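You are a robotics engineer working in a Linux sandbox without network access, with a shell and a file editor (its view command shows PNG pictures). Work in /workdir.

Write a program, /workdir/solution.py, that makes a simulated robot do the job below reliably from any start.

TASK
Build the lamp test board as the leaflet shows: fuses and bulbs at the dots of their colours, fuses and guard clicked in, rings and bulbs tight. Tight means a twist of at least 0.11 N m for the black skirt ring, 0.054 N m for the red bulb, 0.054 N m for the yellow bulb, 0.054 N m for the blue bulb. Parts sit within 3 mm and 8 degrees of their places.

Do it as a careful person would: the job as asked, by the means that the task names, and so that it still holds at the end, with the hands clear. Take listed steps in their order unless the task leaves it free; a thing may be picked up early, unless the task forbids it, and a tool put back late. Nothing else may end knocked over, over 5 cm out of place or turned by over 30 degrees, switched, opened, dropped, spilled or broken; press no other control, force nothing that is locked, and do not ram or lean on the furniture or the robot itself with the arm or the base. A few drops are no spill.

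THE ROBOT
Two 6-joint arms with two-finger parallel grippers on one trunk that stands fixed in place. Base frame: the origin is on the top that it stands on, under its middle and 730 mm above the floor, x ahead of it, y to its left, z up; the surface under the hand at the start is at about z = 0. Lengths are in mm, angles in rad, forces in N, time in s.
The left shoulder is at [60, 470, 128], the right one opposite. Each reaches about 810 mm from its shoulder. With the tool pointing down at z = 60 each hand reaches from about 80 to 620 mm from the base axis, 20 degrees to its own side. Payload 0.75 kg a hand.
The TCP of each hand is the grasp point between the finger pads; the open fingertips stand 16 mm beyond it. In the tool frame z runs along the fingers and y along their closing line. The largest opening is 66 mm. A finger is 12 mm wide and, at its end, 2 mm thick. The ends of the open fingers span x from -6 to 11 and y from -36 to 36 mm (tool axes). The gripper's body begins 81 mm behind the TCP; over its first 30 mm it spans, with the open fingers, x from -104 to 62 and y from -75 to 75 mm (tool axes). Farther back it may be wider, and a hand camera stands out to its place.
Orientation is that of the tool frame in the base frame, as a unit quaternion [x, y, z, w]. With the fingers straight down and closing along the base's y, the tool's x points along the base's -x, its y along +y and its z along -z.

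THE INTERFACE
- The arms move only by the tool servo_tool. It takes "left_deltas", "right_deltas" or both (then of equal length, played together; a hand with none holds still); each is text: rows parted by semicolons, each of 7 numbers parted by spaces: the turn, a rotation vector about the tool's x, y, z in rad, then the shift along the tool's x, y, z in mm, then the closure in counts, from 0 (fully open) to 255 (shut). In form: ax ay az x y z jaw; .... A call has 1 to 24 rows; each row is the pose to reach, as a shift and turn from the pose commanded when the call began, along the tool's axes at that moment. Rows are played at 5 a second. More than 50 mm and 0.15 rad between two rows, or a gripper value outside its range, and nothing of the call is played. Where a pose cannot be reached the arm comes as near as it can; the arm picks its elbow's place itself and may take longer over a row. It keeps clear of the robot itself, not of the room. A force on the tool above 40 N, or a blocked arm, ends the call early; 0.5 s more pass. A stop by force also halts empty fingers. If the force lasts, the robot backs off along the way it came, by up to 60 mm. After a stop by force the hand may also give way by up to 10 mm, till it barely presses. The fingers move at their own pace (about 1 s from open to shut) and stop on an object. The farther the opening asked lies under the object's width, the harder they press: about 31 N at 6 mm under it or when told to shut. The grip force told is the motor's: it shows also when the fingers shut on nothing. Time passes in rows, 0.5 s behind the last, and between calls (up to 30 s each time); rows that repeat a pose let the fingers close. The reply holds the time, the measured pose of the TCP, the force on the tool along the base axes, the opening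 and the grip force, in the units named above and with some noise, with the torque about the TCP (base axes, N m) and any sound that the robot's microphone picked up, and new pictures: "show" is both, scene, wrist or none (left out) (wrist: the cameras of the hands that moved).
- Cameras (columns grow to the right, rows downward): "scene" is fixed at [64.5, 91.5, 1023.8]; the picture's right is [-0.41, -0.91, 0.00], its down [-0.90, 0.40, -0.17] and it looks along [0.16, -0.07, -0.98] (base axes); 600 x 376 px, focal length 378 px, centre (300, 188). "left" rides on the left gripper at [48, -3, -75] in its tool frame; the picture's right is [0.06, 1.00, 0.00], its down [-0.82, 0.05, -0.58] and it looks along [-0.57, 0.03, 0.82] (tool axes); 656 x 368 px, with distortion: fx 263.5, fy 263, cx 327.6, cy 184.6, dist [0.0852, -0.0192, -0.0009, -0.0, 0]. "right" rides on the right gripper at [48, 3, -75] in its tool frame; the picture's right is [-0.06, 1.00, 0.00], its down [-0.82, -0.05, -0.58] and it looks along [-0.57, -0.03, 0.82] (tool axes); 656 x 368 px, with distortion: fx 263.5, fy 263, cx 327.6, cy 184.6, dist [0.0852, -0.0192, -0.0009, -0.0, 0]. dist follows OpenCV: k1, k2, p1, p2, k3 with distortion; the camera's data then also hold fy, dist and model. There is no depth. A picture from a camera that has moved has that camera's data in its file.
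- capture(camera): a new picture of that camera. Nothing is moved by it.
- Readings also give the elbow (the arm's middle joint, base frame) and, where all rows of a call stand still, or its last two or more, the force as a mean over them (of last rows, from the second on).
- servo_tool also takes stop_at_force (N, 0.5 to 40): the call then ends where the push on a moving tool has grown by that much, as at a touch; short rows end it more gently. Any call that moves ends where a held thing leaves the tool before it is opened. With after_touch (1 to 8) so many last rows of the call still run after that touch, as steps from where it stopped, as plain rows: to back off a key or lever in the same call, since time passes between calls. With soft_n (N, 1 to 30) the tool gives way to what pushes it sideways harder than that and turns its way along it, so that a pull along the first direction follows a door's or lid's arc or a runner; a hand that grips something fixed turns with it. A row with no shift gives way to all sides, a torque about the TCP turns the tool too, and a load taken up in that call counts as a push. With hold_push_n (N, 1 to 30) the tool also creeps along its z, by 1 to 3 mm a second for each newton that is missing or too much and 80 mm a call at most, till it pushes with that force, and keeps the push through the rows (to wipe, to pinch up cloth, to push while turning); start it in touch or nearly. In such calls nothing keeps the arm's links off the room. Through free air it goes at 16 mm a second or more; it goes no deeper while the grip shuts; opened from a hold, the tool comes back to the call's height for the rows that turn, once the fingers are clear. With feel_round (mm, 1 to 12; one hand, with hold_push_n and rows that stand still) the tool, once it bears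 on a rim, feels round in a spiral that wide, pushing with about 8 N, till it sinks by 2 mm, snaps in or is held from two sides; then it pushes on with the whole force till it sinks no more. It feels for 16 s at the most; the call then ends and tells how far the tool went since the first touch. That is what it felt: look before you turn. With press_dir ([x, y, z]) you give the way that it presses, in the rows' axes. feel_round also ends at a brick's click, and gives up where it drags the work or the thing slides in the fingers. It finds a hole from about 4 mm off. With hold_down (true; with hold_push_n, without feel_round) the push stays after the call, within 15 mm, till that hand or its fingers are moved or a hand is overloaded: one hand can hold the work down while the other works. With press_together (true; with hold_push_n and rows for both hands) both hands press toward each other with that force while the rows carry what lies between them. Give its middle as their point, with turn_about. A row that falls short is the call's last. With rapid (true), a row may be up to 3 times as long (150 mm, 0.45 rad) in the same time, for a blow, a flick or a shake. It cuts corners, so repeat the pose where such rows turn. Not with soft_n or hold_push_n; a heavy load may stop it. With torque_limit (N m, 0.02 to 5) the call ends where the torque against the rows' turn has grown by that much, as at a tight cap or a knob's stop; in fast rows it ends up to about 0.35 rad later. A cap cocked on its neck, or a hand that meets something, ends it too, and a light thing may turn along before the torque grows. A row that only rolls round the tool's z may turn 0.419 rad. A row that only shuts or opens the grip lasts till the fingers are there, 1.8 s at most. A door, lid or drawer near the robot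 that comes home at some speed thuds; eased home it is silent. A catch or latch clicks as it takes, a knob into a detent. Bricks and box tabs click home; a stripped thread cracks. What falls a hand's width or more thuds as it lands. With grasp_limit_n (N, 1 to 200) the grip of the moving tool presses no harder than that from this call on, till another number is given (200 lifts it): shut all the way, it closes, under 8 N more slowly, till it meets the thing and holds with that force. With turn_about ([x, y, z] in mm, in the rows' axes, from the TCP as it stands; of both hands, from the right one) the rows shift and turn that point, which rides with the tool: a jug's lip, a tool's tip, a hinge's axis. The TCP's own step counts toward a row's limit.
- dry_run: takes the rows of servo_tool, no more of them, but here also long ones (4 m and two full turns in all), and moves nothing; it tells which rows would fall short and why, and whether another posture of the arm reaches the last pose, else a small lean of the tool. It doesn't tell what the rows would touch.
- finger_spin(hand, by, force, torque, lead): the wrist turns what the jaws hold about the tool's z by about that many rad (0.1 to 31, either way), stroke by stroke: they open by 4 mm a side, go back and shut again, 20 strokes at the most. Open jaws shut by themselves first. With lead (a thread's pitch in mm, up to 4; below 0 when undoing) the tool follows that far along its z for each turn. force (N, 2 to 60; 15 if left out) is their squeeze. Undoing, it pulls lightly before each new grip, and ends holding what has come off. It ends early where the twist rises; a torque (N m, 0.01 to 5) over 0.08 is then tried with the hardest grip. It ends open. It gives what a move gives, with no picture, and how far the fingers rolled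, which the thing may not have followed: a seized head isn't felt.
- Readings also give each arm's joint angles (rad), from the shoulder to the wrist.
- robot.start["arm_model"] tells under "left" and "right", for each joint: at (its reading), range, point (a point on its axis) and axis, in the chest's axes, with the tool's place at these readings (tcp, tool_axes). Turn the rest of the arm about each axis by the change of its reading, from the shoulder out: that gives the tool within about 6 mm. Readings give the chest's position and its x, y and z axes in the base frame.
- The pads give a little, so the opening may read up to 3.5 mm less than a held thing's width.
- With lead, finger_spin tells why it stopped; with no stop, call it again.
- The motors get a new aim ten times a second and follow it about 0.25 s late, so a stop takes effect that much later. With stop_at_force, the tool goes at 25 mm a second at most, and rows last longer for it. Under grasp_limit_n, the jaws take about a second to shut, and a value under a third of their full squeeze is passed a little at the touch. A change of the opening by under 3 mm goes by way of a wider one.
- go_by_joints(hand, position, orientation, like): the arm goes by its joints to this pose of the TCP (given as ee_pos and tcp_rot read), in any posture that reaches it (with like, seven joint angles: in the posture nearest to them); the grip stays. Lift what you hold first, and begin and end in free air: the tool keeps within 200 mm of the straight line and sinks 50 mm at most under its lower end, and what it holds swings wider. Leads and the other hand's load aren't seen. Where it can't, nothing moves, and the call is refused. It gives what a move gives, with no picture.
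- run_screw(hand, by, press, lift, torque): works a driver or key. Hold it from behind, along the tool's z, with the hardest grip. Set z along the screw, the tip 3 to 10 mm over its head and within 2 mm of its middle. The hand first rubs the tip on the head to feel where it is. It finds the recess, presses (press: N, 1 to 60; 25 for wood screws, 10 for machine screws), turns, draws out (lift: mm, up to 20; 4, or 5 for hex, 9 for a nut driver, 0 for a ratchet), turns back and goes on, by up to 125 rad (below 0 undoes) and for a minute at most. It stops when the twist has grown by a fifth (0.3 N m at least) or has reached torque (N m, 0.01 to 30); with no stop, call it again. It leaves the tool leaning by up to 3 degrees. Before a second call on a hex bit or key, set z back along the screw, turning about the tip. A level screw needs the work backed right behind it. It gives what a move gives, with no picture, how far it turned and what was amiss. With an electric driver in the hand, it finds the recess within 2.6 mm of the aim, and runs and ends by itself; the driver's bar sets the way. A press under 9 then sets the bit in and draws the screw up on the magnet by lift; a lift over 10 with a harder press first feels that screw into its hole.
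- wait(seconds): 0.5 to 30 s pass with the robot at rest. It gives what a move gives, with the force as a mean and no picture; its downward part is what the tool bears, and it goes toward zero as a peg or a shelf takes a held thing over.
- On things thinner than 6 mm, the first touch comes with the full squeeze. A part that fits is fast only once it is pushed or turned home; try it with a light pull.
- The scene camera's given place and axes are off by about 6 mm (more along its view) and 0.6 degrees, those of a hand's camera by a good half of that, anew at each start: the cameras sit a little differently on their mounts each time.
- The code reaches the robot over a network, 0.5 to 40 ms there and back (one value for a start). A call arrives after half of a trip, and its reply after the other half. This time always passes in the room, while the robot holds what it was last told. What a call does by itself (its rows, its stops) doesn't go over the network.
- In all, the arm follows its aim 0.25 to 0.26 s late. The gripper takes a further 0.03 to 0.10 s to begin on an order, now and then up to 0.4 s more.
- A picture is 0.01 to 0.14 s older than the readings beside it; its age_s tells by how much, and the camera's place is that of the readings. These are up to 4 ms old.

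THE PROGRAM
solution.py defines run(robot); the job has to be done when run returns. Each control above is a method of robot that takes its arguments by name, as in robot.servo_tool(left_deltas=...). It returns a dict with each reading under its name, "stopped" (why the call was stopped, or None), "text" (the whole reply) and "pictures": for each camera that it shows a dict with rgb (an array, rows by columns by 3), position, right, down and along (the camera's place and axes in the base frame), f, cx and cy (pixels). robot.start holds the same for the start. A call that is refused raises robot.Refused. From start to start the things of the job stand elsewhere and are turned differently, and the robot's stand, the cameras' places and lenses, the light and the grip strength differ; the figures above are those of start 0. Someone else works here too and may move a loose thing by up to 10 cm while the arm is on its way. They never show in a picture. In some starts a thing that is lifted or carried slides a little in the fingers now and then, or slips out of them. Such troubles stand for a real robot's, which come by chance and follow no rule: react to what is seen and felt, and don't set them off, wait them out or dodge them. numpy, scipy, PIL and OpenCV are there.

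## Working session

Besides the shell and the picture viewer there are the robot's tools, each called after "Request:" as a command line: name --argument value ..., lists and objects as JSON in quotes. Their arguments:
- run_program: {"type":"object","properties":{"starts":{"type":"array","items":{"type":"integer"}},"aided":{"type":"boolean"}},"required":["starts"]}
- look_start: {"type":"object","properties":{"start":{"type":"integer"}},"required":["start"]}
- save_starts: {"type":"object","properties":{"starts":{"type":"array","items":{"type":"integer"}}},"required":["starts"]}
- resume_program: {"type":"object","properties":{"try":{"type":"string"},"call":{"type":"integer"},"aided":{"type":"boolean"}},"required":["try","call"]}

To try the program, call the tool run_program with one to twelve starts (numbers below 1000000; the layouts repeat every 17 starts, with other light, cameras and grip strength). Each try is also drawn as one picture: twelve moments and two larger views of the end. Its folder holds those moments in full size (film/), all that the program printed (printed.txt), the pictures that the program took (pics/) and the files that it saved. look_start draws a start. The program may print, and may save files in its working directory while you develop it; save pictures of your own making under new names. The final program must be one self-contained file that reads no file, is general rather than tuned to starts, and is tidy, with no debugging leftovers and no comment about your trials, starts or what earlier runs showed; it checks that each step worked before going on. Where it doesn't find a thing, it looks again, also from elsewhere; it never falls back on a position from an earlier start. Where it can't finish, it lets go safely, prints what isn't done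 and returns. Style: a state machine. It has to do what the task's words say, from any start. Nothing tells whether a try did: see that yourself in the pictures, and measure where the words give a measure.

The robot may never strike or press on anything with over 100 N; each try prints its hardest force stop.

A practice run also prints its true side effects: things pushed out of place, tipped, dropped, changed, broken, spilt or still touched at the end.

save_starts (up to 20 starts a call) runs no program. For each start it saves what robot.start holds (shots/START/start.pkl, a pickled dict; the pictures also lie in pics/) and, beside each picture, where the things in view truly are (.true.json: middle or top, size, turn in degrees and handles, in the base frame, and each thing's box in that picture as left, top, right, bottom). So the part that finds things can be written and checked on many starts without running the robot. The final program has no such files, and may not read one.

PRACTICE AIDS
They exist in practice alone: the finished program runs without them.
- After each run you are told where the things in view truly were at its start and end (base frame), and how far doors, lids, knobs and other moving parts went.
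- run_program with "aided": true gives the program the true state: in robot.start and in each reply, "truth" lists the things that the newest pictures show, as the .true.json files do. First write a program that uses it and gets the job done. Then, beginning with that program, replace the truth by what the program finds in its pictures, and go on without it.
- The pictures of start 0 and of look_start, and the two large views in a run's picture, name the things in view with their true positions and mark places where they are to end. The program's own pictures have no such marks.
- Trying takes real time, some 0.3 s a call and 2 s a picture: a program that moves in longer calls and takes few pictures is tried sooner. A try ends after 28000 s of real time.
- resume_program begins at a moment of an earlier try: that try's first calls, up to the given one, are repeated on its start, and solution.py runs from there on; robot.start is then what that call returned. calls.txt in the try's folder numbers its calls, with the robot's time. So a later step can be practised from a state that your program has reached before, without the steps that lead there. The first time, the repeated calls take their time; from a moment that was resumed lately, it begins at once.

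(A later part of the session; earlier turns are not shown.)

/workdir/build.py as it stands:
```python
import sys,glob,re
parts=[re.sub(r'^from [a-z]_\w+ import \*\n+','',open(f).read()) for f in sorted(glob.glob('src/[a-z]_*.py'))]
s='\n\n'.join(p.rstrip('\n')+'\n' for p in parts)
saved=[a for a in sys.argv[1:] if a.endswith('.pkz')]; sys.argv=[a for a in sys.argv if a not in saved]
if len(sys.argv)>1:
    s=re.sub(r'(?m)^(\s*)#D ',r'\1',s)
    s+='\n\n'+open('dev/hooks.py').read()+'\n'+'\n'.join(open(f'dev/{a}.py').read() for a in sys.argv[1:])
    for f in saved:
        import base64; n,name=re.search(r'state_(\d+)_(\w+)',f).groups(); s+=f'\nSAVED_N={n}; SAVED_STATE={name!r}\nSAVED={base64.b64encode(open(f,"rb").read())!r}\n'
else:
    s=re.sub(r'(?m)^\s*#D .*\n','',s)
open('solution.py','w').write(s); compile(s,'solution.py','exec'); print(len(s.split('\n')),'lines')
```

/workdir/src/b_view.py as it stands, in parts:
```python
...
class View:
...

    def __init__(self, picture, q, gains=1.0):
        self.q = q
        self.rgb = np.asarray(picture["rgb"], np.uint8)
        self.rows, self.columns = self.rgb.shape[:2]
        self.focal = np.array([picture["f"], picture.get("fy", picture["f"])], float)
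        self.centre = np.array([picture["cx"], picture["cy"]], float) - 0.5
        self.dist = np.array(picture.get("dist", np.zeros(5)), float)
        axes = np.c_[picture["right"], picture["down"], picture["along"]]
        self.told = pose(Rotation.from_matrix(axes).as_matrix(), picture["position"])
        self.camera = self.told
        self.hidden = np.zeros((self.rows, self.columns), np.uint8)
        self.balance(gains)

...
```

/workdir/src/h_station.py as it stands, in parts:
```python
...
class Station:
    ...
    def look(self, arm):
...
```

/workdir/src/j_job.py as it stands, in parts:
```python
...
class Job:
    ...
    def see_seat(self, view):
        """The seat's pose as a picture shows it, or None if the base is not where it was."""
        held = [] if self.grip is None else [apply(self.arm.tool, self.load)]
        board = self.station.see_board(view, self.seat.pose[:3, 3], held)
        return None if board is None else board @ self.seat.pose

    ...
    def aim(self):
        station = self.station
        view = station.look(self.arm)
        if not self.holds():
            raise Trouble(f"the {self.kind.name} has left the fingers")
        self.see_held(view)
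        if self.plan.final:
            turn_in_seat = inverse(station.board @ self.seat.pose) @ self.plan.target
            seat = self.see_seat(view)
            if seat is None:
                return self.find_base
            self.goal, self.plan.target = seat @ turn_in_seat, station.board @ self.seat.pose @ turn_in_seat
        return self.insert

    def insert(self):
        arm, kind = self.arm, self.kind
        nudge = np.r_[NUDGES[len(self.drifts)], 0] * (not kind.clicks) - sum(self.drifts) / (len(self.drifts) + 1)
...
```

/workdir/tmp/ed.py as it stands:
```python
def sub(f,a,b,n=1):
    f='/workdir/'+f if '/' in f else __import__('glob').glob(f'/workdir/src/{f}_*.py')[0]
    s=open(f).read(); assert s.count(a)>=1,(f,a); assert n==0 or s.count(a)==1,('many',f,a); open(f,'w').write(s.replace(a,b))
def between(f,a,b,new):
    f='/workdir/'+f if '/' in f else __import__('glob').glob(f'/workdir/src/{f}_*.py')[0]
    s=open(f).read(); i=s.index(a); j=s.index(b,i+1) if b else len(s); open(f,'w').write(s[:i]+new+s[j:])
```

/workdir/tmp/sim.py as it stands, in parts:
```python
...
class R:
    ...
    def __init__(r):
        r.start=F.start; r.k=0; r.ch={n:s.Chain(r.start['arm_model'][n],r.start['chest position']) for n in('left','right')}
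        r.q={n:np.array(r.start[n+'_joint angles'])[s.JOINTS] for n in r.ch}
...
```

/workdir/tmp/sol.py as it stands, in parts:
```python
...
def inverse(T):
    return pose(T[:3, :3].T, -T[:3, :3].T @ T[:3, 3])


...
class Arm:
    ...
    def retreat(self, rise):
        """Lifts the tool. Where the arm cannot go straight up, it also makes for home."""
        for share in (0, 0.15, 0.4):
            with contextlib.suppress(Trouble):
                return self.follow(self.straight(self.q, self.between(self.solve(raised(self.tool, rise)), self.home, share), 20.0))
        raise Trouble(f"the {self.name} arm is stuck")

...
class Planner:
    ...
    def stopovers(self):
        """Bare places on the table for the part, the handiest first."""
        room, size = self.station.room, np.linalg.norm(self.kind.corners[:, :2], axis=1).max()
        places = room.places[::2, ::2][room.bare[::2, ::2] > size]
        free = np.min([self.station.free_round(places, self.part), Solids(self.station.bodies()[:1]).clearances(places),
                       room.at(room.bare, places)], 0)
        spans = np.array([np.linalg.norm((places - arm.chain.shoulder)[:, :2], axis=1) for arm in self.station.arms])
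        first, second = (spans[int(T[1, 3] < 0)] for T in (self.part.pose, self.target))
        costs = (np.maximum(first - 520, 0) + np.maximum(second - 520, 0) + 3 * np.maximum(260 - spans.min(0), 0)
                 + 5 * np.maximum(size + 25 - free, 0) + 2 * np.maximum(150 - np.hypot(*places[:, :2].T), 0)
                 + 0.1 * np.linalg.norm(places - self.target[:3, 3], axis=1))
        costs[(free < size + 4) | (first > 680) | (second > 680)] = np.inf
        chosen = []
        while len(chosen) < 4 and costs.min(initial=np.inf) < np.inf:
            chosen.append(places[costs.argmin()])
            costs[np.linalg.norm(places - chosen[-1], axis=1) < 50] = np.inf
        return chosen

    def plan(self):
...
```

```bash
cd /workdir && cat src/c_arm.py; for d in runs/02[45]_start*; do echo -n "$(grep -c snap $d/log.txt) "; done
```

```text
from b_view import *

# ---------------------------------------------------------------- the arms

JOINTS = [0, 1, 3, 4, 5, 6]
OPEN = 66.0
FINGER_END = 16.0
STIFFNESS = np.array([43.0, 265.0, 227.0, 10.0, 37.0, 10.0]) * 1000  # N mm per rad
FRICTION = np.array([5.0, 12.0, 9.0, 1.5, 2.0, 4.5]) / 1000  # rad by which a moving joint trails its aim
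SLIDING, TOUCH = 0.011, 0.014  # the shoulder's lead that lets it sink, and that on top of it for a light push
ROLL = np.eye(6)[5]
ROW_SHIFT, ROW_TURN, ROWS_A_CALL = 40.0, 0.125, 21


class Trouble(Exception):
    """A step did not go as planned."""


class Chain:
    """The geometry of one arm."""

    def __init__(self, model, chest):
        at, points, axes = (np.array(model[key], float)[JOINTS] for key in ("at", "point", "axis"))
        self.limits = np.array(model["range"], float)[JOINTS]
        self.shoulder = points[1] + np.round(chest)
        self.sense = np.sign(axes[0, 2])
        upper = turn(-Y * at[1]) @ turn(-axes[0] * at[0]) @ (points[2] - points[1])
        self.upper = upper * [1, 0, 1]
        self.fore = length(points[4] - points[2])
        self.hand = length(model["tcp"] - points[4])

    def frames(self, q):
        """The tool's pose, and a point on each joint's axis with that axis."""
        links = (0 * Z, self.upper, self.fore * Z, 0 * Z, 0 * Z, self.hand * Z)
        roll = self.sense * Z
        R, place, points, axes = np.eye(3), self.shoulder, [], []
        for angle, axis, link in zip(q, (roll, Y, Y, roll, Y, roll), links):
            points.append(place)
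            axes.append(R @ axis)
            R = R @ turn(axis * angle)
            place = place + R @ link
        return pose(R, place), np.array(points), np.array(axes)

    def tool(self, q):
        return self.frames(q)[0]

    def jacobian(self, q):
        T, points, axes = self.frames(q)
        return np.vstack([np.cross(axes, T[:3, 3] - points).T, axes.T])

    def solve(self, T, margin=None):
        """Joint angles of a tool pose; with a margin, None unless they keep that far from their limits."""
        wrist = T[:3, 3] - self.hand * T[:3, 2] - self.shoulder
        span, upper = length(wrist), length(self.upper)
        cosine = (span ** 2 - upper ** 2 - self.fore ** 2) / (2 * upper * self.fore)
        bend = np.arccos(np.clip(cosine, -1, 1))
        crook = np.arctan2(self.upper[0], self.upper[2])
        lift = np.arctan2(self.fore * np.sin(bend), upper + self.fore * np.cos(bend))
        waist = heading(wrist)
        shoulder = np.arctan2(length(wrist[:2]), wrist[2]) - lift - crook
        R = (turn(Z * waist) @ turn(Y * (shoulder + bend + crook))).T @ T[:3, :3]
        q = np.array([waist, shoulder, bend + crook, np.arctan2(R[1, 2], R[0, 2]),
                      np.arccos(np.clip(R[2, 2], -1, 1)), np.arctan2(R[2, 1], -R[2, 0])])
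        q[[0, 3, 5]] *= self.sense
        if margin is None:
            return q
        free = np.all(q > self.limits[:, 0] + margin) and np.all(q < self.limits[:, 1] - margin)
        return q if free and bend > 0.25 + margin and q[4] > 0.2 + margin and abs(q[3]) < 1.9 else None

    def sag(self, q):
        """How far each joint's aim lies from the joint under the arm's own weight."""
        elbow = (turn(Y * q[1]) @ self.upper)[0]
        fore = self.fore * np.sin(q[1] + q[2])
        return np.array([0, -0.0572 * elbow - 0.0242 * fore, -0.036 * fore, 0, 0, 0]) / 1000


class Arm:
    """One arm with its gripper. Poses are true ones: the joints' zero offsets are allowed for."""

    def __init__(self, robot, name):
        start = robot.start
        self.robot, self.name = robot, name
        self.chain = Chain(start["arm_model"][name], start["chest position"])
        self.side = np.sign(self.chain.shoulder[1])
        self.offsets = np.zeros(6)
        self.jaw, self.snaps = OPEN, 0
        self.take(start)
        self.told_mount = inverse(self.chain.tool(self.q)) @ View(start["pictures"][name]).told
        self.mount = self.told_mount
        self.lose_aim()

    def take(self, reply):
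        def reading(key):
            return reply[f"{self.name}_{key}"]

        q = np.array(reading("joint angles"))[JOINTS]
        T, rotation = self.chain.tool(q), Rotation.from_quat(reading("tcp_rot")).as_matrix()
        miss = np.r_[reading("ee_pos") - T[:3, 3], turn_vector(rotation @ T[:3, :3].T), np.zeros(6)]
        trust = np.repeat([1 / 0.06, 1 / 0.0007, 1 / 0.0006, 1 / 0.0006], 3)
        slopes = np.vstack([self.chain.jacobian(q), np.eye(6)]) * trust[:, None]
        self.q = q + np.linalg.lstsq(slopes, miss * trust, rcond=None)[0]
        self.width, self.grip = reading("width"), reading("grip_force")
        self.force, self.twist = np.array(reading("ft_force")), float(reading("torque") @ rotation[:, 2])
        self.stopped = reply.get("stopped")
        self.snaps += any(line.startswith("heard") and ("snap" in line or "click" in line) for line in reply["text"].splitlines())

    def lose_aim(self):
        """The commanded pose is no longer known exactly."""
        self.aim = self.q + self.chain.sag(self.q)
        self.way = np.zeros(6)
        self.aim_known = False

    def fix_aim(self):
        """In free air: commands the pose outright, so that it is known again."""
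        if self.aim_known:
            return
        aim = self.q + self.chain.sag(self.q)
        T = self.chain.tool(aim)
        try:
            reply = self.robot.go_by_joints(hand=self.name, position=T[:3, 3].tolist(), like=np.insert(aim, 2, 0).tolist(),
                                            orientation=Rotation.from_matrix(T[:3, :3]).as_quat().tolist())
        except self.robot.Refused:
            return
        self.take(reply)
        self.aim, self.aim_known = aim, not reply["stopped"]

    @property
    def tool(self):
        return self.chain.tool(self.q + self.offsets)

    def camera_at(self, q):
        return self.chain.tool(q + self.offsets) @ self.mount

    def solve(self, T, margin=None):
        """Motor angles of a true tool pose."""
        q = self.chain.solve(T, margin)
        if q is None:
            return None
        q = q - self.offsets
        return q if margin is None else self.chain.solve(self.chain.tool(q), margin)

    def rows(self, aims):
        origin = inverse(self.chain.tool(self.aim))
        closure = int(np.clip(round((OPEN - self.jaw) / 0.26), 0, 255))
        rows, last = [], np.zeros(3)
        for aim in aims:
            step = pose_step(origin @ self.chain.tool(aim))
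            last = min(step[3:], step[3:] - 2 * np.pi * unit(step[3:]), key=lambda vector: length(vector - last))
            rows.append(" ".join(f"{v:.5f}" for v in (*last, *step[:3])) + f" {closure}")
        return ";".join(rows)

    def play(self, aims, **options):
        """Plays joint aims as rows."""
        rows, last = [], self.aim
        for aim in aims:
            step = pose_step(inverse(self.chain.tool(last)) @ self.chain.tool(aim))
            count = 1 + int(max(length(step[:3]) / 47, length(step[3:]) / (0.143 if length(step[:5]) > 1e-6 else 0.41)))
            rows += [last + (aim - last) * (k + 1) / count for k in range(count)]
            last = aim
        for first in range(0, len(rows), ROWS_A_CALL):
            part = rows[first:first + ROWS_A_CALL]
            reply = self.robot.servo_tool(**{f"{self.name}_deltas": self.rows(part)}, **options)
            self.take(reply)
            self.aim = part[-1]
            if reply["stopped"] or "out of reach" in reply["text"]:
                self.lose_aim()
                raise Trouble(f"the {self.name} arm stopped: {reply['stopped'] or 'it cannot get there'}")
        return reply

    def follow(self, path):
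        """Takes the motors through these angles, with aims that lead by the sag and the friction."""
        lead, last, begin = self.aim - self.q - self.chain.sag(self.q), self.q, self.q
        way, aims = self.way, []
        for q in path:
            step = q - last
            toward = np.sign(step) * FRICTION * 0.85 - lead
            turning = (np.sign(step) != way) & (toward * step > 0)
            lead = lead + np.clip(toward, *np.outer([-1, 1], np.abs(step) * np.where(turning, 12.0, 0.03)))
            way = np.where(np.sign(step) == way, way, 0)
            aims.append(q + self.chain.sag(q) + lead)
            last = q
        self.play(aims)
        moved = (self.q - begin) * np.sign(step) > 0.0015
        self.way = np.where(moved & (lead * step > 0), np.sign(step), 0)

    def between(self, first, last, share):
        """Motor angles part of the way along a straight line of the tool, which rolls the way its joint allows."""
        a, b = self.chain.tool(first), self.chain.tool(last)
        lean = turn(turn_vector(turn_onto(a[:3, 2], b[:3, 2])) * share)
        q = self.chain.solve(pose(lean @ a[:3, :3], a[:3, 3] + (b[:3, 3] - a[:3, 3]) * share))
        q[5] = first[5] + (last[5] - first[5]) * share
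        return np.clip(q, *(self.chain.limits + (0.025, -0.025)).T)

    def straight(self, first, last, pace=ROW_SHIFT):
        """Motor angles, row by row, on the straight way between two postures, easing in and out."""
        a, b = self.chain.tool(first), self.chain.tool(last)
        distance = length(b[:3, 3] - a[:3, 3])
        poses = [self.chain.tool(self.between(first, last, share)) for share in np.linspace(0, 1, 5)]
        angle = sum(length(pose_step(inverse(p) @ n)[3:]) for p, n in zip(poses, poses[1:]))
        count = max(1, int(np.ceil(max(1.3 * distance / pace, 1.1 * angle / ROW_TURN) + min(distance / 8, 2.0))))
        speed = np.minimum(np.minimum(np.arange(count) + 1, 0.6 * (count - np.arange(count))), np.clip(count / 4, 1.5, 3))
        return [self.between(first, last, share) for share in np.cumsum(speed) / speed.sum()]

    def move(self, goal, pace=ROW_SHIFT):
        self.follow(self.straight(self.q, self.solve(goal), pace))

    @property
    def home(self):
        """A posture that is far from all limits."""
        return self.solve(pointing_down((260, 250 * self.side, 200), -0.8 * self.side))

    def retreat(self, rise):
        """Lifts the tool. Where the arm cannot go straight up, it also makes for home."""
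        for share in (0, 0.15, 0.4):
            with contextlib.suppress(Trouble):
                return self.follow(self.straight(self.q, self.between(self.solve(raised(self.tool, rise)), self.home, share), 20.0))
        raise Trouble(f"the {self.name} arm is stuck")

    def can_take(self, postures):
        """Asks the robot which of these neighbouring postures the arm can take without meeting the robot itself."""
        way = [self.between(self.aim, self.home, 0.5), self.home, self.between(self.home, postures[0], 0.5)]
        reply = self.robot.dry_run(**{f"{self.name}_deltas": self.rows(way + list(postures))})
        short = re.search(r"fall short: row ([\d, ]+)", reply["text"])
        #D if short: log('  dry', reply['text'])
        rows = [int(row) for row in re.findall(r"\d+", short[1])] if short else []
        return np.array([len(way) + index + 1 not in rows for index in range(len(postures))])

    def wrist_trim(self, aside):
        """The turn of the wrist, which has the least friction, that shifts the tool sideways by this much."""
        trim = np.linalg.lstsq(self.chain.jacobian(self.q + self.offsets)[:3, 3:5], aside, rcond=0.2)[0]
        return np.r_[0, 0, 0, trim, trim[0] * -np.cos(self.q[4])]

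    def shoulder_way(self):
        """How the tool moves for each rad that the shoulder alone lowers it."""
        return self.chain.jacobian(self.q + self.offsets)[:3, 1]

    def aside(self, goal):
        """How far beside a goal the shoulder alone would lower the tool."""
        miss, way = goal[:3, 3] - self.tool[:3, 3], self.shoulder_way()
        return miss - way * miss[2] / way[2]

    def resting_aim(self):
        """The aim with which the shoulder and the elbow stick where they are."""
        return np.r_[self.aim[0], (self.q + self.chain.sag(self.q))[1:3], self.aim[3:]]

    def sinking_aim(self, lead):
        """The aim with which the shoulder sinks by this angle or pushes, while the elbow is only braced."""
        return self.resting_aim() + [0, SLIDING + lead, 0.4 * lead, 0, 0, 0]

    def trim(self, goal, within):
        """Trims the wrist till the shoulder would lower the tool onto the goal. Tiny steps need a leap of the roll."""
        aim = self.resting_aim()
        for _ in range(7):
            miss, twist = self.aside(goal), pose_step(inverse(self.tool) @ goal)[5] * self.chain.sense
            if length(miss) <= within and abs(twist) < 0.014 * within:
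                return
            aim = aim + 0.8 * (self.wrist_trim(miss) + twist * ROLL)
            #D if _ >= globals().get('TRIMS', 5): state(self, 'trim', goal, miss, twist * 1000, self.q)
            self.play([aim - np.copysign(0.04, self.q[5]) * ROLL, aim, aim])

    def line_up(self, goal, above, within):
        """Brings the tool so far above a goal that the shoulder alone can do the rest."""
        q = self.solve(goal)
        way = self.chain.jacobian(q + self.offsets)[:3, 1]
        self.follow(self.straight(self.q, q + np.eye(6)[1] * above / way[2], 25.0))
        self.trim(goal, within)

    def sink(self, gate, depth=0.0):
        """Lowers the tool through a pose and so far beyond it, or till it rests on something with a light push.

        Only the shoulder is driven, as that shoves nothing aside; the wrist makes up for its arc afterwards.
        """
        extra, made_up = 0.0, 0.0
        for _ in range(10):
            before, way = self.tool[2, 3], self.shoulder_way()
            beyond = gate[2, 3] - before
            if beyond > depth - 0.9:
                return
            lead = min((beyond - depth) / way[2] + extra, TOUCH)
            trim = self.wrist_trim(way * [1, 1, 0] / way[2] * max(beyond - made_up, 0))
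            made_up = max(beyond, made_up)
            self.play([self.sinking_aim(share * lead) + trim for share in (0.5, 1)])
            if before - self.tool[2, 3] < 0.7:
                if lead == TOUCH:
                    return
                extra += 0.004

    def wiggle(self, angle):
        """Rolls the tool to and fro under a light push."""
        for way in (angle, -angle):
            self.play([self.sinking_aim(TOUCH) + way * share * ROLL for share in (0.5, 1, 1, 0.5, 0)])

    def rest(self):
        """Takes the push off the tool where it stands."""
        self.play([self.q + self.chain.sag(self.q)])
        self.way = np.zeros(6)

    def press(self, force):
        """Pushes straight down on what the tool rests on."""
        lead = self.chain.jacobian(self.q + self.offsets)[2] * -force / STIFFNESS
        aim = self.q + self.chain.sag(self.q) + lead + np.eye(6)[1] * SLIDING * 0.6
        self.play([(self.aim + aim) / 2, aim, aim])

    def set_jaw(self, opening, squeeze=200):
        self.jaw = opening
        self.play([self.aim], grasp_limit_n=squeeze)

    def roll(self, angle, pace, **options):
        """Turns the last joint alone to this angle, by so many rad a row; tells whether the torque stopped it."""
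        count = int(abs(angle - self.aim[5]) / pace) + 1
        try:
            self.play(list(np.linspace(self.aim, np.r_[self.aim[:5], angle], count + 1)[1:]), **options)
        except Trouble:
            if "torque" not in (self.stopped or ""):
                raise
            self.aim = self.q
        return bool(self.stopped)
4 4 4 4 4 4 4 4 4 4 4 4 4 4 4 4 4 4 4 4 4 4 
```

```bash
cd /workdir && cat > tmp/e35.py <<'E'
from ed import *
sub('b','def __init__(self, picture, q, gains=1.0):','def __init__(self, picture, q=None, gains=1.0):')
sub('j','''            if seat is None:
                return self.find_base
            self.goal, self.plan.target =''','''            if seat is None:
                self.arm.retreat(40)
                seat = self.see_seat(station.look(self.arm))
            if seat is None:
                self.barred.append((self.arm, self.plan.target @ inverse(self.plan.grip)))
                return self.find_base
            self.goal, self.plan.target =''')
sub('i','''                 + 0.1 * np.linalg.norm(places - self.target[:3, 3], axis=1))
''','''                 + 2 * np.maximum(30 - places[:, 0], 0) + 0.1 * np.linalg.norm(places - self.target[:3, 3], axis=1))
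        for _, tool in self.barred:
            costs += 50 * (np.linalg.norm((places - tool[:3, 3])[:, :2], axis=1) < 50)
''')
E
cd tmp && python3 e35.py && cd .. && python3 build.py common t10 && timeout 500 python3 tmp/sim.py 200 | tail -4; cat tmp/stock.py; for k in foot; do python3 tmp/stock.py $k '025_start8*' | cut -c1-200; done
```

```text
2503 lines
[330 p296 0s] -- finish
[331 p296 0s] -- report
[331 p296 0s] real 96.85 cpu 95.59 MB 360

from load import *
QUIET[0]=True
import time
K=[k for k in kinds() if sys.argv[1] in k.name]
for run in sorted(glob.glob('runs/'+sys.argv[2])):
    if not glob.glob(run+'/events.pkl'): continue
    E=events(run); cal=[e for e in E if e['kind']=='calibrated'][0]; V=list(views(run,lambda e:e['n']<=cal['n'])); T=alltruth(E,cal['n'])
    for k in K:
        n=1 if k.clicks or 'bulb' in k.name else 3
        S=Station(Fake(run,E),[Part(k) for _ in range(n)]+[Part(Guard())]); S.board=cal['board']
        sol.truth_error=lambda kind,P:'' if any(same(k,t) and length((tmid(t)-apply(P,k.middle))[:2])<20 for t in T) else f'X{P[:2,3].round()}'
        sol.log=lambda *a:print(run[-2:],*a); S.take_stock(k,V)
81 stock cream foot 0.8562392099172089 
81 stock cream foot 0.8228810378419489 
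81 stock cream foot 0.7929554180860187 
83 stock cream foot 0.8716256677576396 
83 stock cream foot 0.7777028074816248 
83 stock cream foot 0.6576892875073336 
83 stock cream foot 0.5137975064391576 X[ 594. -400.]
84 stock cream foot 0.8804692915257303 
84 stock cream foot 0.808194568740812 
84 stock cream foot 0.7572854285591052 
84 stock cream foot 0.48965229938920374 X[ 600. -445.]
85 stock cream foot 0.8553424426327622 
85 stock cream foot 0.795830367836674 
85 stock cream foot 0.7842999103000037 
```

```bash
cd /workdir && python3 build.py && rm -rf keep/src_026 && cp -r src keep/src_026; df -h /workdir | tail -1
```

```text
2370 lines
/dev/vda        252G  4.9G   77G   6% /
```

Request:
run_program --starts '[86,87,88,89,90,91,92,93,94,95,96]'

```text
start 86: the program ran to its end; ended at 1233 s after 823 calls; force stops 0; side effects: none; picture: runs/026_start86/film.png
truly, at the start (base frame, mm): wooden lamp base middle [312.0, 111.0, 17.0], turned -92.0 degrees; cream holder foot middle [65.0, 220.0, 12.0], turned -9.0 degrees; brass lamp shell middle [110.0, 14.0, 13.0], turned 120.0 degrees; cream holder foot middle [149.0, 148.0, 12.0], turned -139.0 degrees; brass lamp shell middle [346.0, -82.0, 13.0], turned -23.0 degrees; cream holder foot middle [344.0, 338.0, 12.0], turned 54.0 degrees; brass lamp shell middle [465.0, -209.0, 13.0], turned -158.0 degrees; black skirt ring middle [243.0, -95.0, 14.0], turned -177.0 degrees; red bulb middle [442.0, 168.0, 41.0], turned -89.0 degrees; red fuse middle [420.0, -67.0, 14.0], turned -87.0 degrees; black skirt ring middle [327.0, -172.0, 14.0], turned -87.0 degrees; yellow bulb middle [444.0, 108.0, 41.0], turned -89.0 degrees; yellow fuse middle [414.0, 32.0, 14.0], turned -87.0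 degrees; black skirt ring middle [440.0, -141.0, 14.0], turned -83.0 degrees; blue bulb middle [463.0, 353.0, 37.0], turned -170.0 degrees; blue fuse middle [417.0, -17.0, 14.0], turned -87.0 degrees
truly, at the end (base frame, mm): wooden lamp base middle [313.0, 110.0, 17.0], turned -93.0 degrees; cream holder foot middle [337.0, 110.0, 31.0], turned 87.0 degrees; cream holder foot middle [333.0, 14.0, 31.0], turned -94.0 degrees; brass lamp shell middle [337.0, 110.0, 40.0], turned 84.0 degrees; cream holder foot middle [341.0, 203.0, 31.0], turned 86.0 degrees; black skirt ring middle [341.0, 203.0, 43.0], turned -151.0 degrees; red bulb middle [341.0, 204.0, 66.0], turned 83.0 degrees; red fuse middle [273.0, 162.0, 31.0], turned -93.0 degrees; black skirt ring middle [333.0, 14.0, 43.0], turned -76.0 degrees; yellow bulb middle [337.0, 110.0, 66.0], turned 86.0 degrees; yellow fuse middle [271.0, 111.0, 31.0], turned -93.0 degrees; black skirt ring middle [337.0, 110.0, 43.0], turned -17.0 degrees; blue bulb middle [332.0, 14.0, 66.0], turned -42.0 degrees; blue fuse middle [269.0, 62.0, 31.0], turned -93.0 degrees; clear fuse guard middle [271.0, 112.0, 30.0], turned -92.0 degrees; grey back box middle [400.0, -510.0, 13.0], turned -90.0 degrees
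The lamp test board is built.

start 87: the program ran to its end; ended at 1139 s after 735 calls; force stops 0; side effects: none; picture: runs/026_start87/film.png
truly, at the start (base frame, mm): wooden lamp base middle [255.0, -80.0, 17.0], turned -90.0 degrees; cream holder foot middle [293.0, 143.0, 12.0], turned 156.0 degrees; brass lamp shell middle [42.0, -175.0, 13.0], turned 77.0 degrees; cream holder foot middle [176.0, 274.0, 12.0], turned 107.0 degrees; brass lamp shell middle [473.0, -385.0, 13.0], turned -156.0 degrees; cream holder foot middle [353.0, 284.0, 12.0], turned -166.0 degrees; brass lamp shell middle [10.0, -114.0, 13.0], turned -101.0 degrees; black skirt ring middle [237.0, -321.0, 14.0], turned 88.0 degrees; red bulb middle [406.0, 4.0, 41.0], turned -84.0 degrees; red fuse middle [395.0, -252.0, 5.0], turned -92.0 degrees; black skirt ring middle [320.0, -291.0, 14.0], turned 12.0 degrees; yellow bulb middle [413.0, -56.0, 41.0], turned -84.0 degrees; yellow fuse middle [370.0, -125.0, 14.0], turned -90.0 degrees; black skirt ring middle [366.0, -361.0, 14.0], turned 167.0 degrees; blue bulb middle [259.0, 219.0, 37.0], turned -15.0 degrees; blue fuse middle [370.0, -175.0, 14.0], turned -90.0 degrees
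truly, at the end (base frame, mm): wooden lamp base middle [255.0, -80.0, 17.0], turned -90.0 degrees; cream holder foot middle [279.0, -176.0, 31.0], turned 88.0 degrees; cream holder foot middle [279.0, -81.0, 31.0], turned -91.0 degrees; cream holder foot middle [279.0, 14.0, 31.0], turned 88.0 degrees; black skirt ring middle [279.0, -81.0, 43.0], turned 104.0 degrees; red bulb middle [279.0, 14.0, 66.0], turned 93.0 degrees; red fuse middle [213.0, -31.0, 31.0], turned -90.0 degrees; black skirt ring middle [279.0, 14.0, 43.0], turned 42.0 degrees; yellow bulb middle [279.0, -81.0, 66.0], turned 93.0 degrees; yellow fuse middle [213.0, -79.0, 31.0], turned -90.0 degrees; black skirt ring middle [279.0, -176.0, 43.0], turned -165.0 degrees; blue bulb middle [278.0, -176.0, 66.0], turned 114.0 degrees; blue fuse middle [213.0, -129.0, 31.0], turned -90.0 degrees; clear fuse guard middle [213.0, -80.0, 30.0], turned -90.0 degrees; grey dimmer module middle [285.0, -480.0, 14.0], turned -90.0 degrees; red switch module middle [360.0, -480.0, 13.0], turned -90.0 degrees
The lamp test board is built.

start 88: the program ran to its end; ended at 1189 s after 784 calls; force stops 0; side effects: none; picture: runs/026_start88/film.png
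truly, at the start (base frame, mm): wooden lamp base middle [292.0, 89.0, 17.0], turned -93.0 degrees; cream holder foot middle [231.0, 358.0, 12.0], turned 122.0 degrees; brass lamp shell middle [161.0, 16.0, 13.0], turned 13.0 degrees; cream holder foot middle [157.0, 222.0, 12.0], turned 171.0 degrees; brass lamp shell middle [163.0, -73.0, 13.0], turned -178.0 degrees; cream holder foot middle [428.0, 374.0, 12.0], turned -62.0 degrees; brass lamp shell middle [350.0, -197.0, 13.0], turned 49.0 degrees; black skirt ring middle [265.0, -133.0, 14.0], turned 14.0 degrees; red bulb middle [461.0, 194.0, 41.0], turned -80.0 degrees; red fuse middle [424.0, -63.0, 14.0], turned -82.0 degrees; black skirt ring middle [345.0, -131.0, 14.0], turned -89.0 degrees; yellow bulb middle [472.0, 135.0, 41.0], turned -80.0 degrees; yellow fuse middle [410.0, 36.0, 14.0], turned -82.0 degrees; black skirt ring middle [416.0, -140.0, 14.0], turned -83.0 degrees; blue bulb middle [451.0, 253.0, 41.0], turned -80.0 degrees; blue fuse middle [417.0, -13.0, 14.0], turned -82.0 degrees
truly, at the end (base frame, mm): wooden lamp base middle [293.0, 90.0, 17.0], turned -93.0 degrees; cream holder foot middle [317.0, 88.0, 31.0], turned 86.0 degrees; cream holder foot middle [311.0, -7.0, 31.0], turned -95.0 degrees; cream holder foot middle [322.0, 183.0, 31.0], turned -95.0 degrees; black skirt ring middle [317.0, 88.0, 43.0], turned 18.0 degrees; red bulb middle [322.0, 183.0, 66.0], turned 93.0 degrees; red fuse middle [254.0, 141.0, 31.0], turned -93.0 degrees; black skirt ring middle [322.0, 183.0, 43.0], turned -50.0 degrees; yellow bulb middle [317.0, 87.0, 66.0], turned 89.0 degrees; yellow fuse middle [251.0, 92.0, 31.0], turned -93.0 degrees; black skirt ring middle [311.0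, -7.0, 43.0], turned -56.0 degrees; blue bulb middle [311.0, -7.0, 66.0], turned 65.0 degrees; blue fuse middle [248.0, 43.0, 31.0], turned -93.0 degrees; clear fuse guard middle [251.0, 92.0, 30.0], turned -93.0 degrees; grey back box middle [400.0, -510.0, 13.0], turned -90.0 degrees; grey dimmer module middle [335.0, -330.0, 14.0], turned -90.0 degrees
The lamp test board is built.

start 89: the program ran to its end; ended at 1156 s after 774 calls; force stops 0; side effects: none; picture: runs/026_start89/film.png
truly, at the start (base frame, mm): wooden lamp base middle [305.0, 70.0, 17.0], turned -90.0 degrees; cream holder foot middle [482.0, 329.0, 12.0], turned -69.0 degrees; brass lamp shell middle [134.0, 5.0, 13.0], turned -162.0 degrees; cream holder foot middle [500.0, 115.0, 12.0], turned -88.0 degrees; brass lamp shell middle [188.0, -173.0, 13.0], turned 120.0 degrees; cream holder foot middle [353.0, 267.0, 12.0], turned -76.0 degrees; brass lamp shell middle [189.0, -24.0, 13.0], turned 165.0 degrees; black skirt ring middle [63.0, -92.0, 14.0], turned -94.0 degrees; red bulb middle [436.0, 167.0, 41.0], turned -92.0 degrees; red fuse middle [402.0, -59.0, 14.0], turned -92.0 degrees; black skirt ring middle [330.0, -156.0, 14.0], turned 6.0 degrees; yellow bulb middle [434.0, 107.0, 41.0], turned -92.0 degrees; yellow fuse middle [404.0, 41.0, 14.0], turned -92.0 degrees; black skirt ring middle [413.0, -172.0, 14.0], turned -100.0 degrees; blue bulb middle [438.0, 227.0, 41.0], turned -92.0 degrees; blue fuse middle [403.0, -9.0, 14.0], turned -92.0 degrees
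truly, at the end (base frame, mm): wooden lamp base middle [286.0, 45.0, 17.0], turned -90.0 degrees; cream holder foot middle [310.0, 140.0, 31.0], turned -91.0 degrees; cream holder foot middle [310.0, -50.0, 31.0], turned -91.0 degrees; cream holder foot middle [310.0, 46.0, 31.0], turned -91.0 degrees; brass lamp shell middle [310.0, 46.0, 40.0], turned -94.0 degrees; black skirt ring middle [310.0, 140.0, 43.0], turned -36.0 degrees; red bulb middle [310.0, 140.0, 66.0], turned 100.0 degrees; red fuse middle [244.0, 94.0, 31.0], turned -90.0 degrees; black skirt ring middle [310.0, 46.0, 43.0], turned 13.0 degrees; yellow bulb middle [310.0, 46.0, 66.0], turned 70.0 degrees; yellow fuse middle [244.0, 45.0, 31.0], turned -90.0 degrees; black skirt ring middle [310.0, -50.0, 43.0], turned -87.0 degrees; blue bulb middle [310.0, -50.0, 66.0], turned 57.0 degrees; blue fuse middle [244.0, -5.0, 31.0], turned -90.0 degrees; clear fuse guard middle [244.0, 45.0, 30.0], turned -90.0 degrees; grey back box middle [400.0, -510.0, 13.0], turned -90.0 degrees
The lamp test board is built.

start 90: the program ran to its end; ended at 1170 s after 761 calls; force stops 0; side effects: none; picture: runs/026_start90/film.png
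truly, at the start (base frame, mm): wooden lamp base middle [316.0, 17.0, 17.0], turned -90.0 degrees; cream holder foot middle [354.0, 219.0, 12.0], turned -149.0 degrees; brass lamp shell middle [115.0, 3.0, 13.0], turned -39.0 degrees; cream holder foot middle [376.0, 352.0, 12.0], turned -86.0 degrees; brass lamp shell middle [204.0, 37.0, 13.0], turned -1.0 degrees; cream holder foot middle [470.0, 307.0, 12.0], turned 73.0 degrees; brass lamp shell middle [343.0, -259.0, 13.0], turned -153.0 degrees; black skirt ring middle [106.0, -139.0, 14.0], turned -122.0 degrees; red bulb middle [442.0, 136.0, 41.0], turned -100.0 degrees; red fuse middle [425.0, -112.0, 14.0], turned -86.0 degrees; black skirt ring middle [234.0, -215.0, 14.0], turned -119.0 degrees; yellow bulb middle [432.0, 77.0, 41.0], turned -100.0 degrees; yellow fuse middle [418.0, -12.0, 14.0], turned -86.0 degrees; black skirt ring middle [463.0, -185.0, 14.0], turned -129.0 degrees; blue bulb middle [453.0, 195.0, 41.0], turned -100.0 degrees; blue fuse middle [421.0, -62.0, 14.0], turned -86.0 degrees
truly, at the end (base frame, mm): wooden lamp base middle [316.0, 17.0, 17.0], turned -90.0 degrees; cream holder foot middle [340.0, -78.0, 31.0], turned 89.0 degrees; brass lamp shell middle [340.0, 17.0, 40.0], turned -94.0 degrees; cream holder foot middle [340.0, 111.0, 31.0], turned -90.0 degrees; cream holder foot middle [340.0, 17.0, 31.0], turned 89.0 degrees; black skirt ring middle [340.0, 111.0, 43.0], turned -93.0 degrees; red bulb middle [340.0, 111.0, 66.0], turned 71.0 degrees; red fuse middle [274.0, 67.0, 31.0], turned -90.0 degrees; black skirt ring middle [340.0, -78.0, 43.0], turned -121.0 degrees; yellow bulb middle [340.0, 17.0, 66.0], turned 64.0 degrees; yellow fuse middle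 [274.0, 17.0, 31.0], turned -90.0 degrees; black skirt ring middle [340.0, 17.0, 43.0], turned -99.0 degrees; blue bulb middle [340.0, -78.0, 66.0], turned 31.0 degrees; blue fuse middle [274.0, -33.0, 31.0], turned -90.0 degrees; clear fuse guard middle [274.0, 17.0, 30.0], turned -90.0 degrees; grey dimmer module middle [335.0, -380.0, 14.0], turned -90.0 degrees
The lamp test board is built.

start 91: the program ran to its end; ended at 1127 s after 741 calls; force stops 0; side effects: none; picture: runs/026_start91/film.png
truly, at the start (base frame, mm): wooden lamp base middle [208.0, 84.0, 17.0], turned 95.0 degrees; cream holder foot middle [133.0, 345.0, 12.0], turned 97.0 degrees; brass lamp shell middle [54.0, -217.0, 13.0], turned 19.0 degrees; cream holder foot middle [340.0, 382.0, 12.0], turned 165.0 degrees; brass lamp shell middle [109.0, -286.0, 13.0], turned -21.0 degrees; cream holder foot middle [394.0, 299.0, 12.0], turned -82.0 degrees; brass lamp shell middle [420.0, -299.0, 13.0], turned 151.0 degrees; black skirt ring middle [168.0, -121.0, 14.0], turned -47.0 degrees; red bulb middle [334.0, 166.0, 41.0], turned -88.0 degrees; red fuse middle [278.0, -233.0, 5.0], turned 26.0 degrees; black skirt ring middle [190.0, -210.0, 14.0], turned -97.0 degrees; yellow bulb middle [336.0, 106.0, 41.0], turned -88.0 degrees; yellow fuse middle [357.0, -2.0, 5.0], turned -103.0 degrees; black skirt ring middle [342.0, -251.0, 14.0], turned -72.0 degrees; blue bulb middle [332.0, 226.0, 41.0], turned -88.0 degrees; blue fuse middle [321.0, -27.0, 14.0], turned -92.0 degrees
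truly, at the end (base frame, mm): wooden lamp base middle [209.0, 84.0, 17.0], turned 95.0 degrees; cream holder foot middle [185.0, 82.0, 31.0], turned 94.0 degrees; cream holder foot middle [176.0, 177.0, 31.0], turned 95.0 degrees; cream holder foot middle [194.0, -13.0, 31.0], turned -86.0 degrees; black skirt ring middle [176.0, 177.0, 43.0], turned -42.0 degrees; red bulb middle [193.0, -12.0, 66.0], turned 65.0 degrees; red fuse middle [255.0, 38.0, 31.0], turned 95.0 degrees; black skirt ring middle [185.0, 82.0, 43.0], turned -78.0 degrees; yellow bulb middle [185.0, 81.0, 66.0], turned 64.0 degrees; yellow fuse middle [251.0, 87.0, 31.0], turned -85.0 degrees; black skirt ring middle [194.0, -13.0, 43.0], turned -31.0 degrees; blue bulb middle [176.0, 177.0, 66.0], turned 63.0 degrees; blue fuse middle [246.0, 137.0, 31.0], turned -85.0 degrees; clear fuse guard middle [251.0, 88.0, 30.0], turned -85.0 degrees; grey dimmer module middle [285.0, -380.0, 14.0], turned -90.0 degrees; grey back box middle [350.0, -560.0, 13.0], turned -90.0 degrees
The lamp test board is built.

start 92: the program ran to its end; ended at 1605 s after 1015 calls; force stops 0; side effects: none; picture: runs/026_start92/film.png
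truly, at the start (base frame, mm): wooden lamp base middle [103.0, 227.0, 17.0], turned -70.0 degrees; cream holder foot middle [208.0, -17.0, 12.0], turned 120.0 degrees; brass lamp shell middle [218.0, -240.0, 13.0], turned 133.0 degrees; cream holder foot middle [299.0, 301.0, 12.0], turned -177.0 degrees; brass lamp shell middle [214.0, -126.0, 13.0], turned -40.0 degrees; cream holder foot middle [403.0, 296.0, 12.0], turned 143.0 degrees; brass lamp shell middle [413.0, -318.0, 13.0], turned 158.0 degrees; black skirt ring middle [305.0, -305.0, 14.0], turned -14.0 degrees; red bulb middle [360.0, 87.0, 41.0], turned -71.0 degrees; red fuse middle [278.0, -162.0, 14.0], turned -120.0 degrees; black skirt ring middle [340.0, -232.0, 14.0], turned -102.0 degrees; yellow bulb middle [380.0, 31.0, 41.0], turned -71.0 degrees; yellow fuse middle [340.0, -55.0, 12.0], turned 70.0 degrees; black skirt ring middle [487.0, -281.0, 14.0], turned -2.0 degrees; blue bulb middle [337.0, 208.0, 20.0], turned 12.0 degrees; blue fuse middle [304.0, -119.0, 14.0], turned -120.0 degrees
truly, at the end (base frame, mm): wooden lamp base middle [213.0, 198.0, 17.0], turned -69.0 degrees; cream holder foot middle [270.0, 118.0, 31.0], turned 110.0 degrees; brass lamp shell middle [201.0, 295.0, 40.0], turned 108.0 degrees; cream holder foot middle [201.0, 295.0, 31.0], turned 111.0 degrees; brass lamp shell middle [235.0, 207.0, 40.0], turned -73.0 degrees; cream holder foot middle [235.0, 207.0, 31.0], turned 110.0 degrees; black skirt ring middle [201.0, 295.0, 43.0], turned 67.0 degrees; red bulb middle [201.0, 295.0, 66.0], turned 171.0 degrees; red fuse middle [156.0, 228.0, 31.0], turned -69.0 degrees; black skirt ring middle [235.0, 207.0, 43.0], turned -51.0 degrees; yellow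 bulb middle [235.0, 207.0, 66.0], turned 111.0 degrees; yellow fuse middle [174.0, 182.0, 31.0], turned 111.0 degrees; black skirt ring middle [270.0, 118.0, 43.0], turned 57.0 degrees; blue bulb middle [270.0, 117.0, 66.0], turned 117.0 degrees; blue fuse middle [191.0, 136.0, 32.0], turned -69.0 degrees; clear fuse guard middle [174.0, 182.0, 30.0], turned -69.0 degrees
The lamp test board is built.

start 93: the program ran to its end; ended at 1149 s after 757 calls; force stops 0; side effects: none; picture: runs/026_start93/film.png
truly, at the start (base frame, mm): wooden lamp base middle [257.0, -131.0, 17.0], turned -90.0 degrees; cream holder foot middle [117.0, -56.0, 12.0], turned 5.0 degrees; brass lamp shell middle [363.0, -284.0, 13.0], turned -143.0 degrees; cream holder foot middle [197.0, 184.0, 12.0], turned 166.0 degrees; brass lamp shell middle [80.0, -299.0, 13.0], turned -166.0 degrees; cream holder foot middle [398.0, 146.0, 12.0], turned 128.0 degrees; brass lamp shell middle [147.0, -159.0, 13.0], turned -18.0 degrees; black skirt ring middle [63.0, -174.0, 14.0], turned -41.0 degrees; red bulb middle [302.0, 124.0, 41.0], turned -83.0 degrees; red fuse middle [368.0, -184.0, 14.0], turned -100.0 degrees; black skirt ring middle [282.0, -333.0, 14.0], turned -40.0 degrees; yellow bulb middle [310.0, 65.0, 41.0], turned -83.0 degrees; yellow fuse middle [385.0, -85.0, 14.0], turned -100.0 degrees; black skirt ring middle [359.0, -357.0, 14.0], turned 174.0 degrees; blue bulb middle [294.0, 184.0, 41.0], turned -83.0 degrees; blue fuse middle [376.0, -135.0, 14.0], turned -100.0 degrees
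truly, at the end (base frame, mm): wooden lamp base middle [258.0, -128.0, 17.0], turned -90.0 degrees; cream holder foot middle [283.0, -224.0, 31.0], turned -91.0 degrees; cream holder foot middle [282.0, -34.0, 31.0], turned 89.0 degrees; cream holder foot middle [283.0, -128.0, 31.0], turned 89.0 degrees; black skirt ring middle [282.0, -34.0, 43.0], turned -73.0 degrees; red bulb middle [282.0, -33.0, 66.0], turned 95.0 degrees; red fuse middle [216.0, -79.0, 31.0], turned -90.0 degrees; black skirt ring middle [283.0, -128.0, 43.0], turned -3.0 degrees; yellow bulb middle [283.0, -128.0, 66.0], turned 79.0 degrees; yellow fuse middle [216.0, -128.0, 31.0], turned -90.0 degrees; black skirt ring middle [283.0, -224.0, 43.0], turned -157.0 degrees; blue bulb middle [283.0, -224.0, 66.0], turned 32.0 degrees; blue fuse middle [217.0, -178.0, 31.0], turned -90.0 degrees; clear fuse guard middle [216.0, -129.0, 30.0], turned -89.0 degrees; grey dimmer module middle [285.0, -480.0, 14.0], turned -90.0 degrees; black pilot module middle [285.0, -420.0, 14.0], turned -90.0 degrees
The lamp test board is built.

start 94: the program ran to its end; ended at 1215 s after 824 calls; force stops 0; side effects: none; picture: runs/026_start94/film.png
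truly, at the start (base frame, mm): wooden lamp base middle [305.0, 70.0, 17.0], turned -90.0 degrees; cream holder foot middle [221.0, 380.0, 12.0], turned 25.0 degrees; brass lamp shell middle [175.0, 60.0, 13.0], turned 115.0 degrees; cream holder foot middle [184.0, 168.0, 12.0], turned -158.0 degrees; brass lamp shell middle [157.0, -30.0, 13.0], turned -53.0 degrees; cream holder foot middle [311.0, 344.0, 12.0], turned 86.0 degrees; brass lamp shell middle [124.0, -93.0, 13.0], turned 40.0 degrees; black skirt ring middle [259.0, -175.0, 14.0], turned -65.0 degrees; red bulb middle [479.0, 166.0, 41.0], turned -88.0 degrees; red fuse middle [417.0, -69.0, 14.0], turned -92.0 degrees; black skirt ring middle [335.0, -154.0, 14.0], turned -73.0 degrees; yellow bulb middle [481.0, 106.0, 41.0], turned -88.0 degrees; yellow fuse middle [398.0, 37.0, 5.0], turned 101.0 degrees; black skirt ring middle [401.0, -144.0, 14.0], turned -93.0 degrees; blue bulb middle [378.0, 404.0, 37.0], turned 93.0 degrees; blue fuse middle [418.0, -19.0, 14.0], turned -92.0 degrees
truly, at the end (base frame, mm): wooden lamp base middle [305.0, 70.0, 17.0], turned -90.0 degrees; cream holder foot middle [328.0, 164.0, 31.0], turned 89.0 degrees; cream holder foot middle [329.0, -26.0, 31.0], turned -91.0 degrees; cream holder foot middle [329.0, 70.0, 31.0], turned 89.0 degrees; black skirt ring middle [329.0, -26.0, 43.0], turned -66.0 degrees; red bulb middle [328.0, 165.0, 66.0], turned 75.0 degrees; red fuse middle [263.0, 119.0, 31.0], turned -90.0 degrees; black skirt ring middle [329.0, 70.0, 43.0], turned -72.0 degrees; yellow bulb middle [329.0, 70.0, 66.0], turned 72.0 degrees; yellow fuse middle [263.0, 70.0, 31.0], turned 90.0 degrees; black skirt ring middle [328.0, 164.0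, 43.0], turned -44.0 degrees; blue bulb middle [328.0, -26.0, 66.0], turned -141.0 degrees; blue fuse middle [263.0, 19.0, 31.0], turned -90.0 degrees; clear fuse guard middle [263.0, 70.0, 30.0], turned 90.0 degrees; grey back box middle [400.0, -510.0, 13.0], turned -90.0 degrees; grey dimmer module middle [335.0, -330.0, 14.0], turned -90.0 degrees
The lamp test board is built.

start 95: the program ran to its end; ended at 1196 s after 778 calls; force stops 0; side effects: none; picture: runs/026_start95/film.png
truly, at the start (base frame, mm): wooden lamp base middle [289.0, -15.0, 17.0], turned -90.0 degrees; cream holder foot middle [432.0, 267.0, 12.0], turned 18.0 degrees; brass lamp shell middle [170.0, -99.0, 13.0], turned -125.0 degrees; cream holder foot middle [315.0, 196.0, 12.0], turned -44.0 degrees; brass lamp shell middle [470.0, -261.0, 13.0], turned 56.0 degrees; cream holder foot middle [252.0, 315.0, 12.0], turned -117.0 degrees; brass lamp shell middle [489.0, 104.0, 13.0], turned 116.0 degrees; black skirt ring middle [88.0, -211.0, 14.0], turned -116.0 degrees; red bulb middle [421.0, 65.0, 41.0], turned -92.0 degrees; red fuse middle [416.0, -201.0, 14.0], turned -92.0 degrees; black skirt ring middle [288.0, -279.0, 14.0], turned -62.0 degrees; yellow bulb middle [419.0, 5.0, 41.0], turned -92.0 degrees; yellow fuse middle [419.0, -101.0, 14.0], turned -92.0 degrees; black skirt ring middle [396.0, -301.0, 14.0], turned 0.0 degrees; blue bulb middle [423.0, 125.0, 41.0], turned -92.0 degrees; blue fuse middle [418.0, -151.0, 14.0], turned -92.0 degrees
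truly, at the end (base frame, mm): wooden lamp base middle [289.0, -14.0, 17.0], turned -90.0 degrees; cream holder foot middle [313.0, -15.0, 31.0], turned -92.0 degrees; brass lamp shell middle [313.0, -15.0, 40.0], turned -94.0 degrees; cream holder foot middle [313.0, -110.0, 31.0], turned -91.0 degrees; cream holder foot middle [314.0, 80.0, 31.0], turned -92.0 degrees; black skirt ring middle [314.0, 80.0, 43.0], turned 151.0 degrees; red bulb middle [314.0, 81.0, 66.0], turned 82.0 degrees; red fuse middle [247.0, 36.0, 31.0], turned -90.0 degrees; yellow bulb middle [313.0, -15.0, 66.0], turned 82.0 degrees; yellow fuse middle [247.0, -14.0, 31.0], turned -90.0 degrees; black skirt ring middle [313.0, -15.0, 43.0], turned 12.0 degrees; blue bulb middle [313.0, -109.0, 66.0], turned 42.0 degrees; blue fuse middle [247.0, -63.0, 31.0], turned -90.0 degrees; clear fuse guard middle [247.0, -14.0, 30.0], turned -90.0 degrees; grey dimmer module middle [335.0, -430.0, 14.0], turned -90.0 degrees; white outlet module middle [260.0, -430.0, 11.0], turned -90.0 degrees
The lamp test board is built.

start 96: the program ran to its end; ended at 1082 s after 726 calls; force stops 0; side effects: none; picture: runs/026_start96/film.png
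truly, at the start (base frame, mm): wooden lamp base middle [248.0, -1.0, 17.0], turned -89.0 degrees; cream holder foot middle [397.0, 356.0, 12.0], turned 151.0 degrees; brass lamp shell middle [122.0, -49.0, 13.0], turned 68.0 degrees; cream holder foot middle [262.0, 262.0, 12.0], turned 87.0 degrees; brass lamp shell middle [461.0, -261.0, 13.0], turned -43.0 degrees; cream holder foot middle [207.0, 396.0, 12.0], turned 55.0 degrees; brass lamp shell middle [358.0, -266.0, 13.0], turned -115.0 degrees; black skirt ring middle [31.0, -97.0, 14.0], turned -95.0 degrees; red bulb middle [385.0, 171.0, 41.0], turned -104.0 degrees; red fuse middle [362.0, -118.0, 14.0], turned -87.0 degrees; black skirt ring middle [268.0, -232.0, 14.0], turned 114.0 degrees; yellow bulb middle [370.0, 113.0, 41.0], turned -104.0 degrees; yellow fuse middle [420.0, -42.0, 5.0], turned 107.0 degrees; black skirt ring middle [438.0, -193.0, 14.0], turned -88.0 degrees; blue bulb middle [409.0, 270.0, 37.0], turned 93.0 degrees; blue fuse middle [360.0, -68.0, 14.0], turned -87.0 degrees
truly, at the end (base frame, mm): wooden lamp base middle [247.0, -3.0, 17.0], turned -89.0 degrees; cream holder foot middle [271.0, -3.0, 31.0], turned 90.0 degrees; cream holder foot middle [273.0, -97.0, 31.0], turned 90.0 degrees; cream holder foot middle [269.0, 93.0, 31.0], turned 90.0 degrees; brass lamp shell middle [273.0, -97.0, 40.0], turned -92.0 degrees; black skirt ring middle [269.0, 93.0, 43.0], turned -125.0 degrees; red bulb middle [269.0, 94.0, 66.0], turned 72.0 degrees; red fuse middle [204.0, 46.0, 31.0], turned -89.0 degrees; black skirt ring middle [273.0, -97.0, 43.0], turned 122.0 degrees; yellow bulb middle [272.0, -3.0, 66.0], turned 62.0 degrees; yellow fuse middle [205.0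, -3.0, 31.0], turned 91.0 degrees; black skirt ring middle [271.0, -3.0, 43.0], turned -71.0 degrees; blue bulb middle [273.0, -97.0, 66.0], turned -132.0 degrees; blue fuse middle [206.0, -53.0, 31.0], turned -89.0 degrees; clear fuse guard middle [205.0, -4.0, 30.0], turned -89.0 degrees; grey dimmer module middle [285.0, -380.0, 14.0], turned -90.0 degrees
The lamp test board is built.
```

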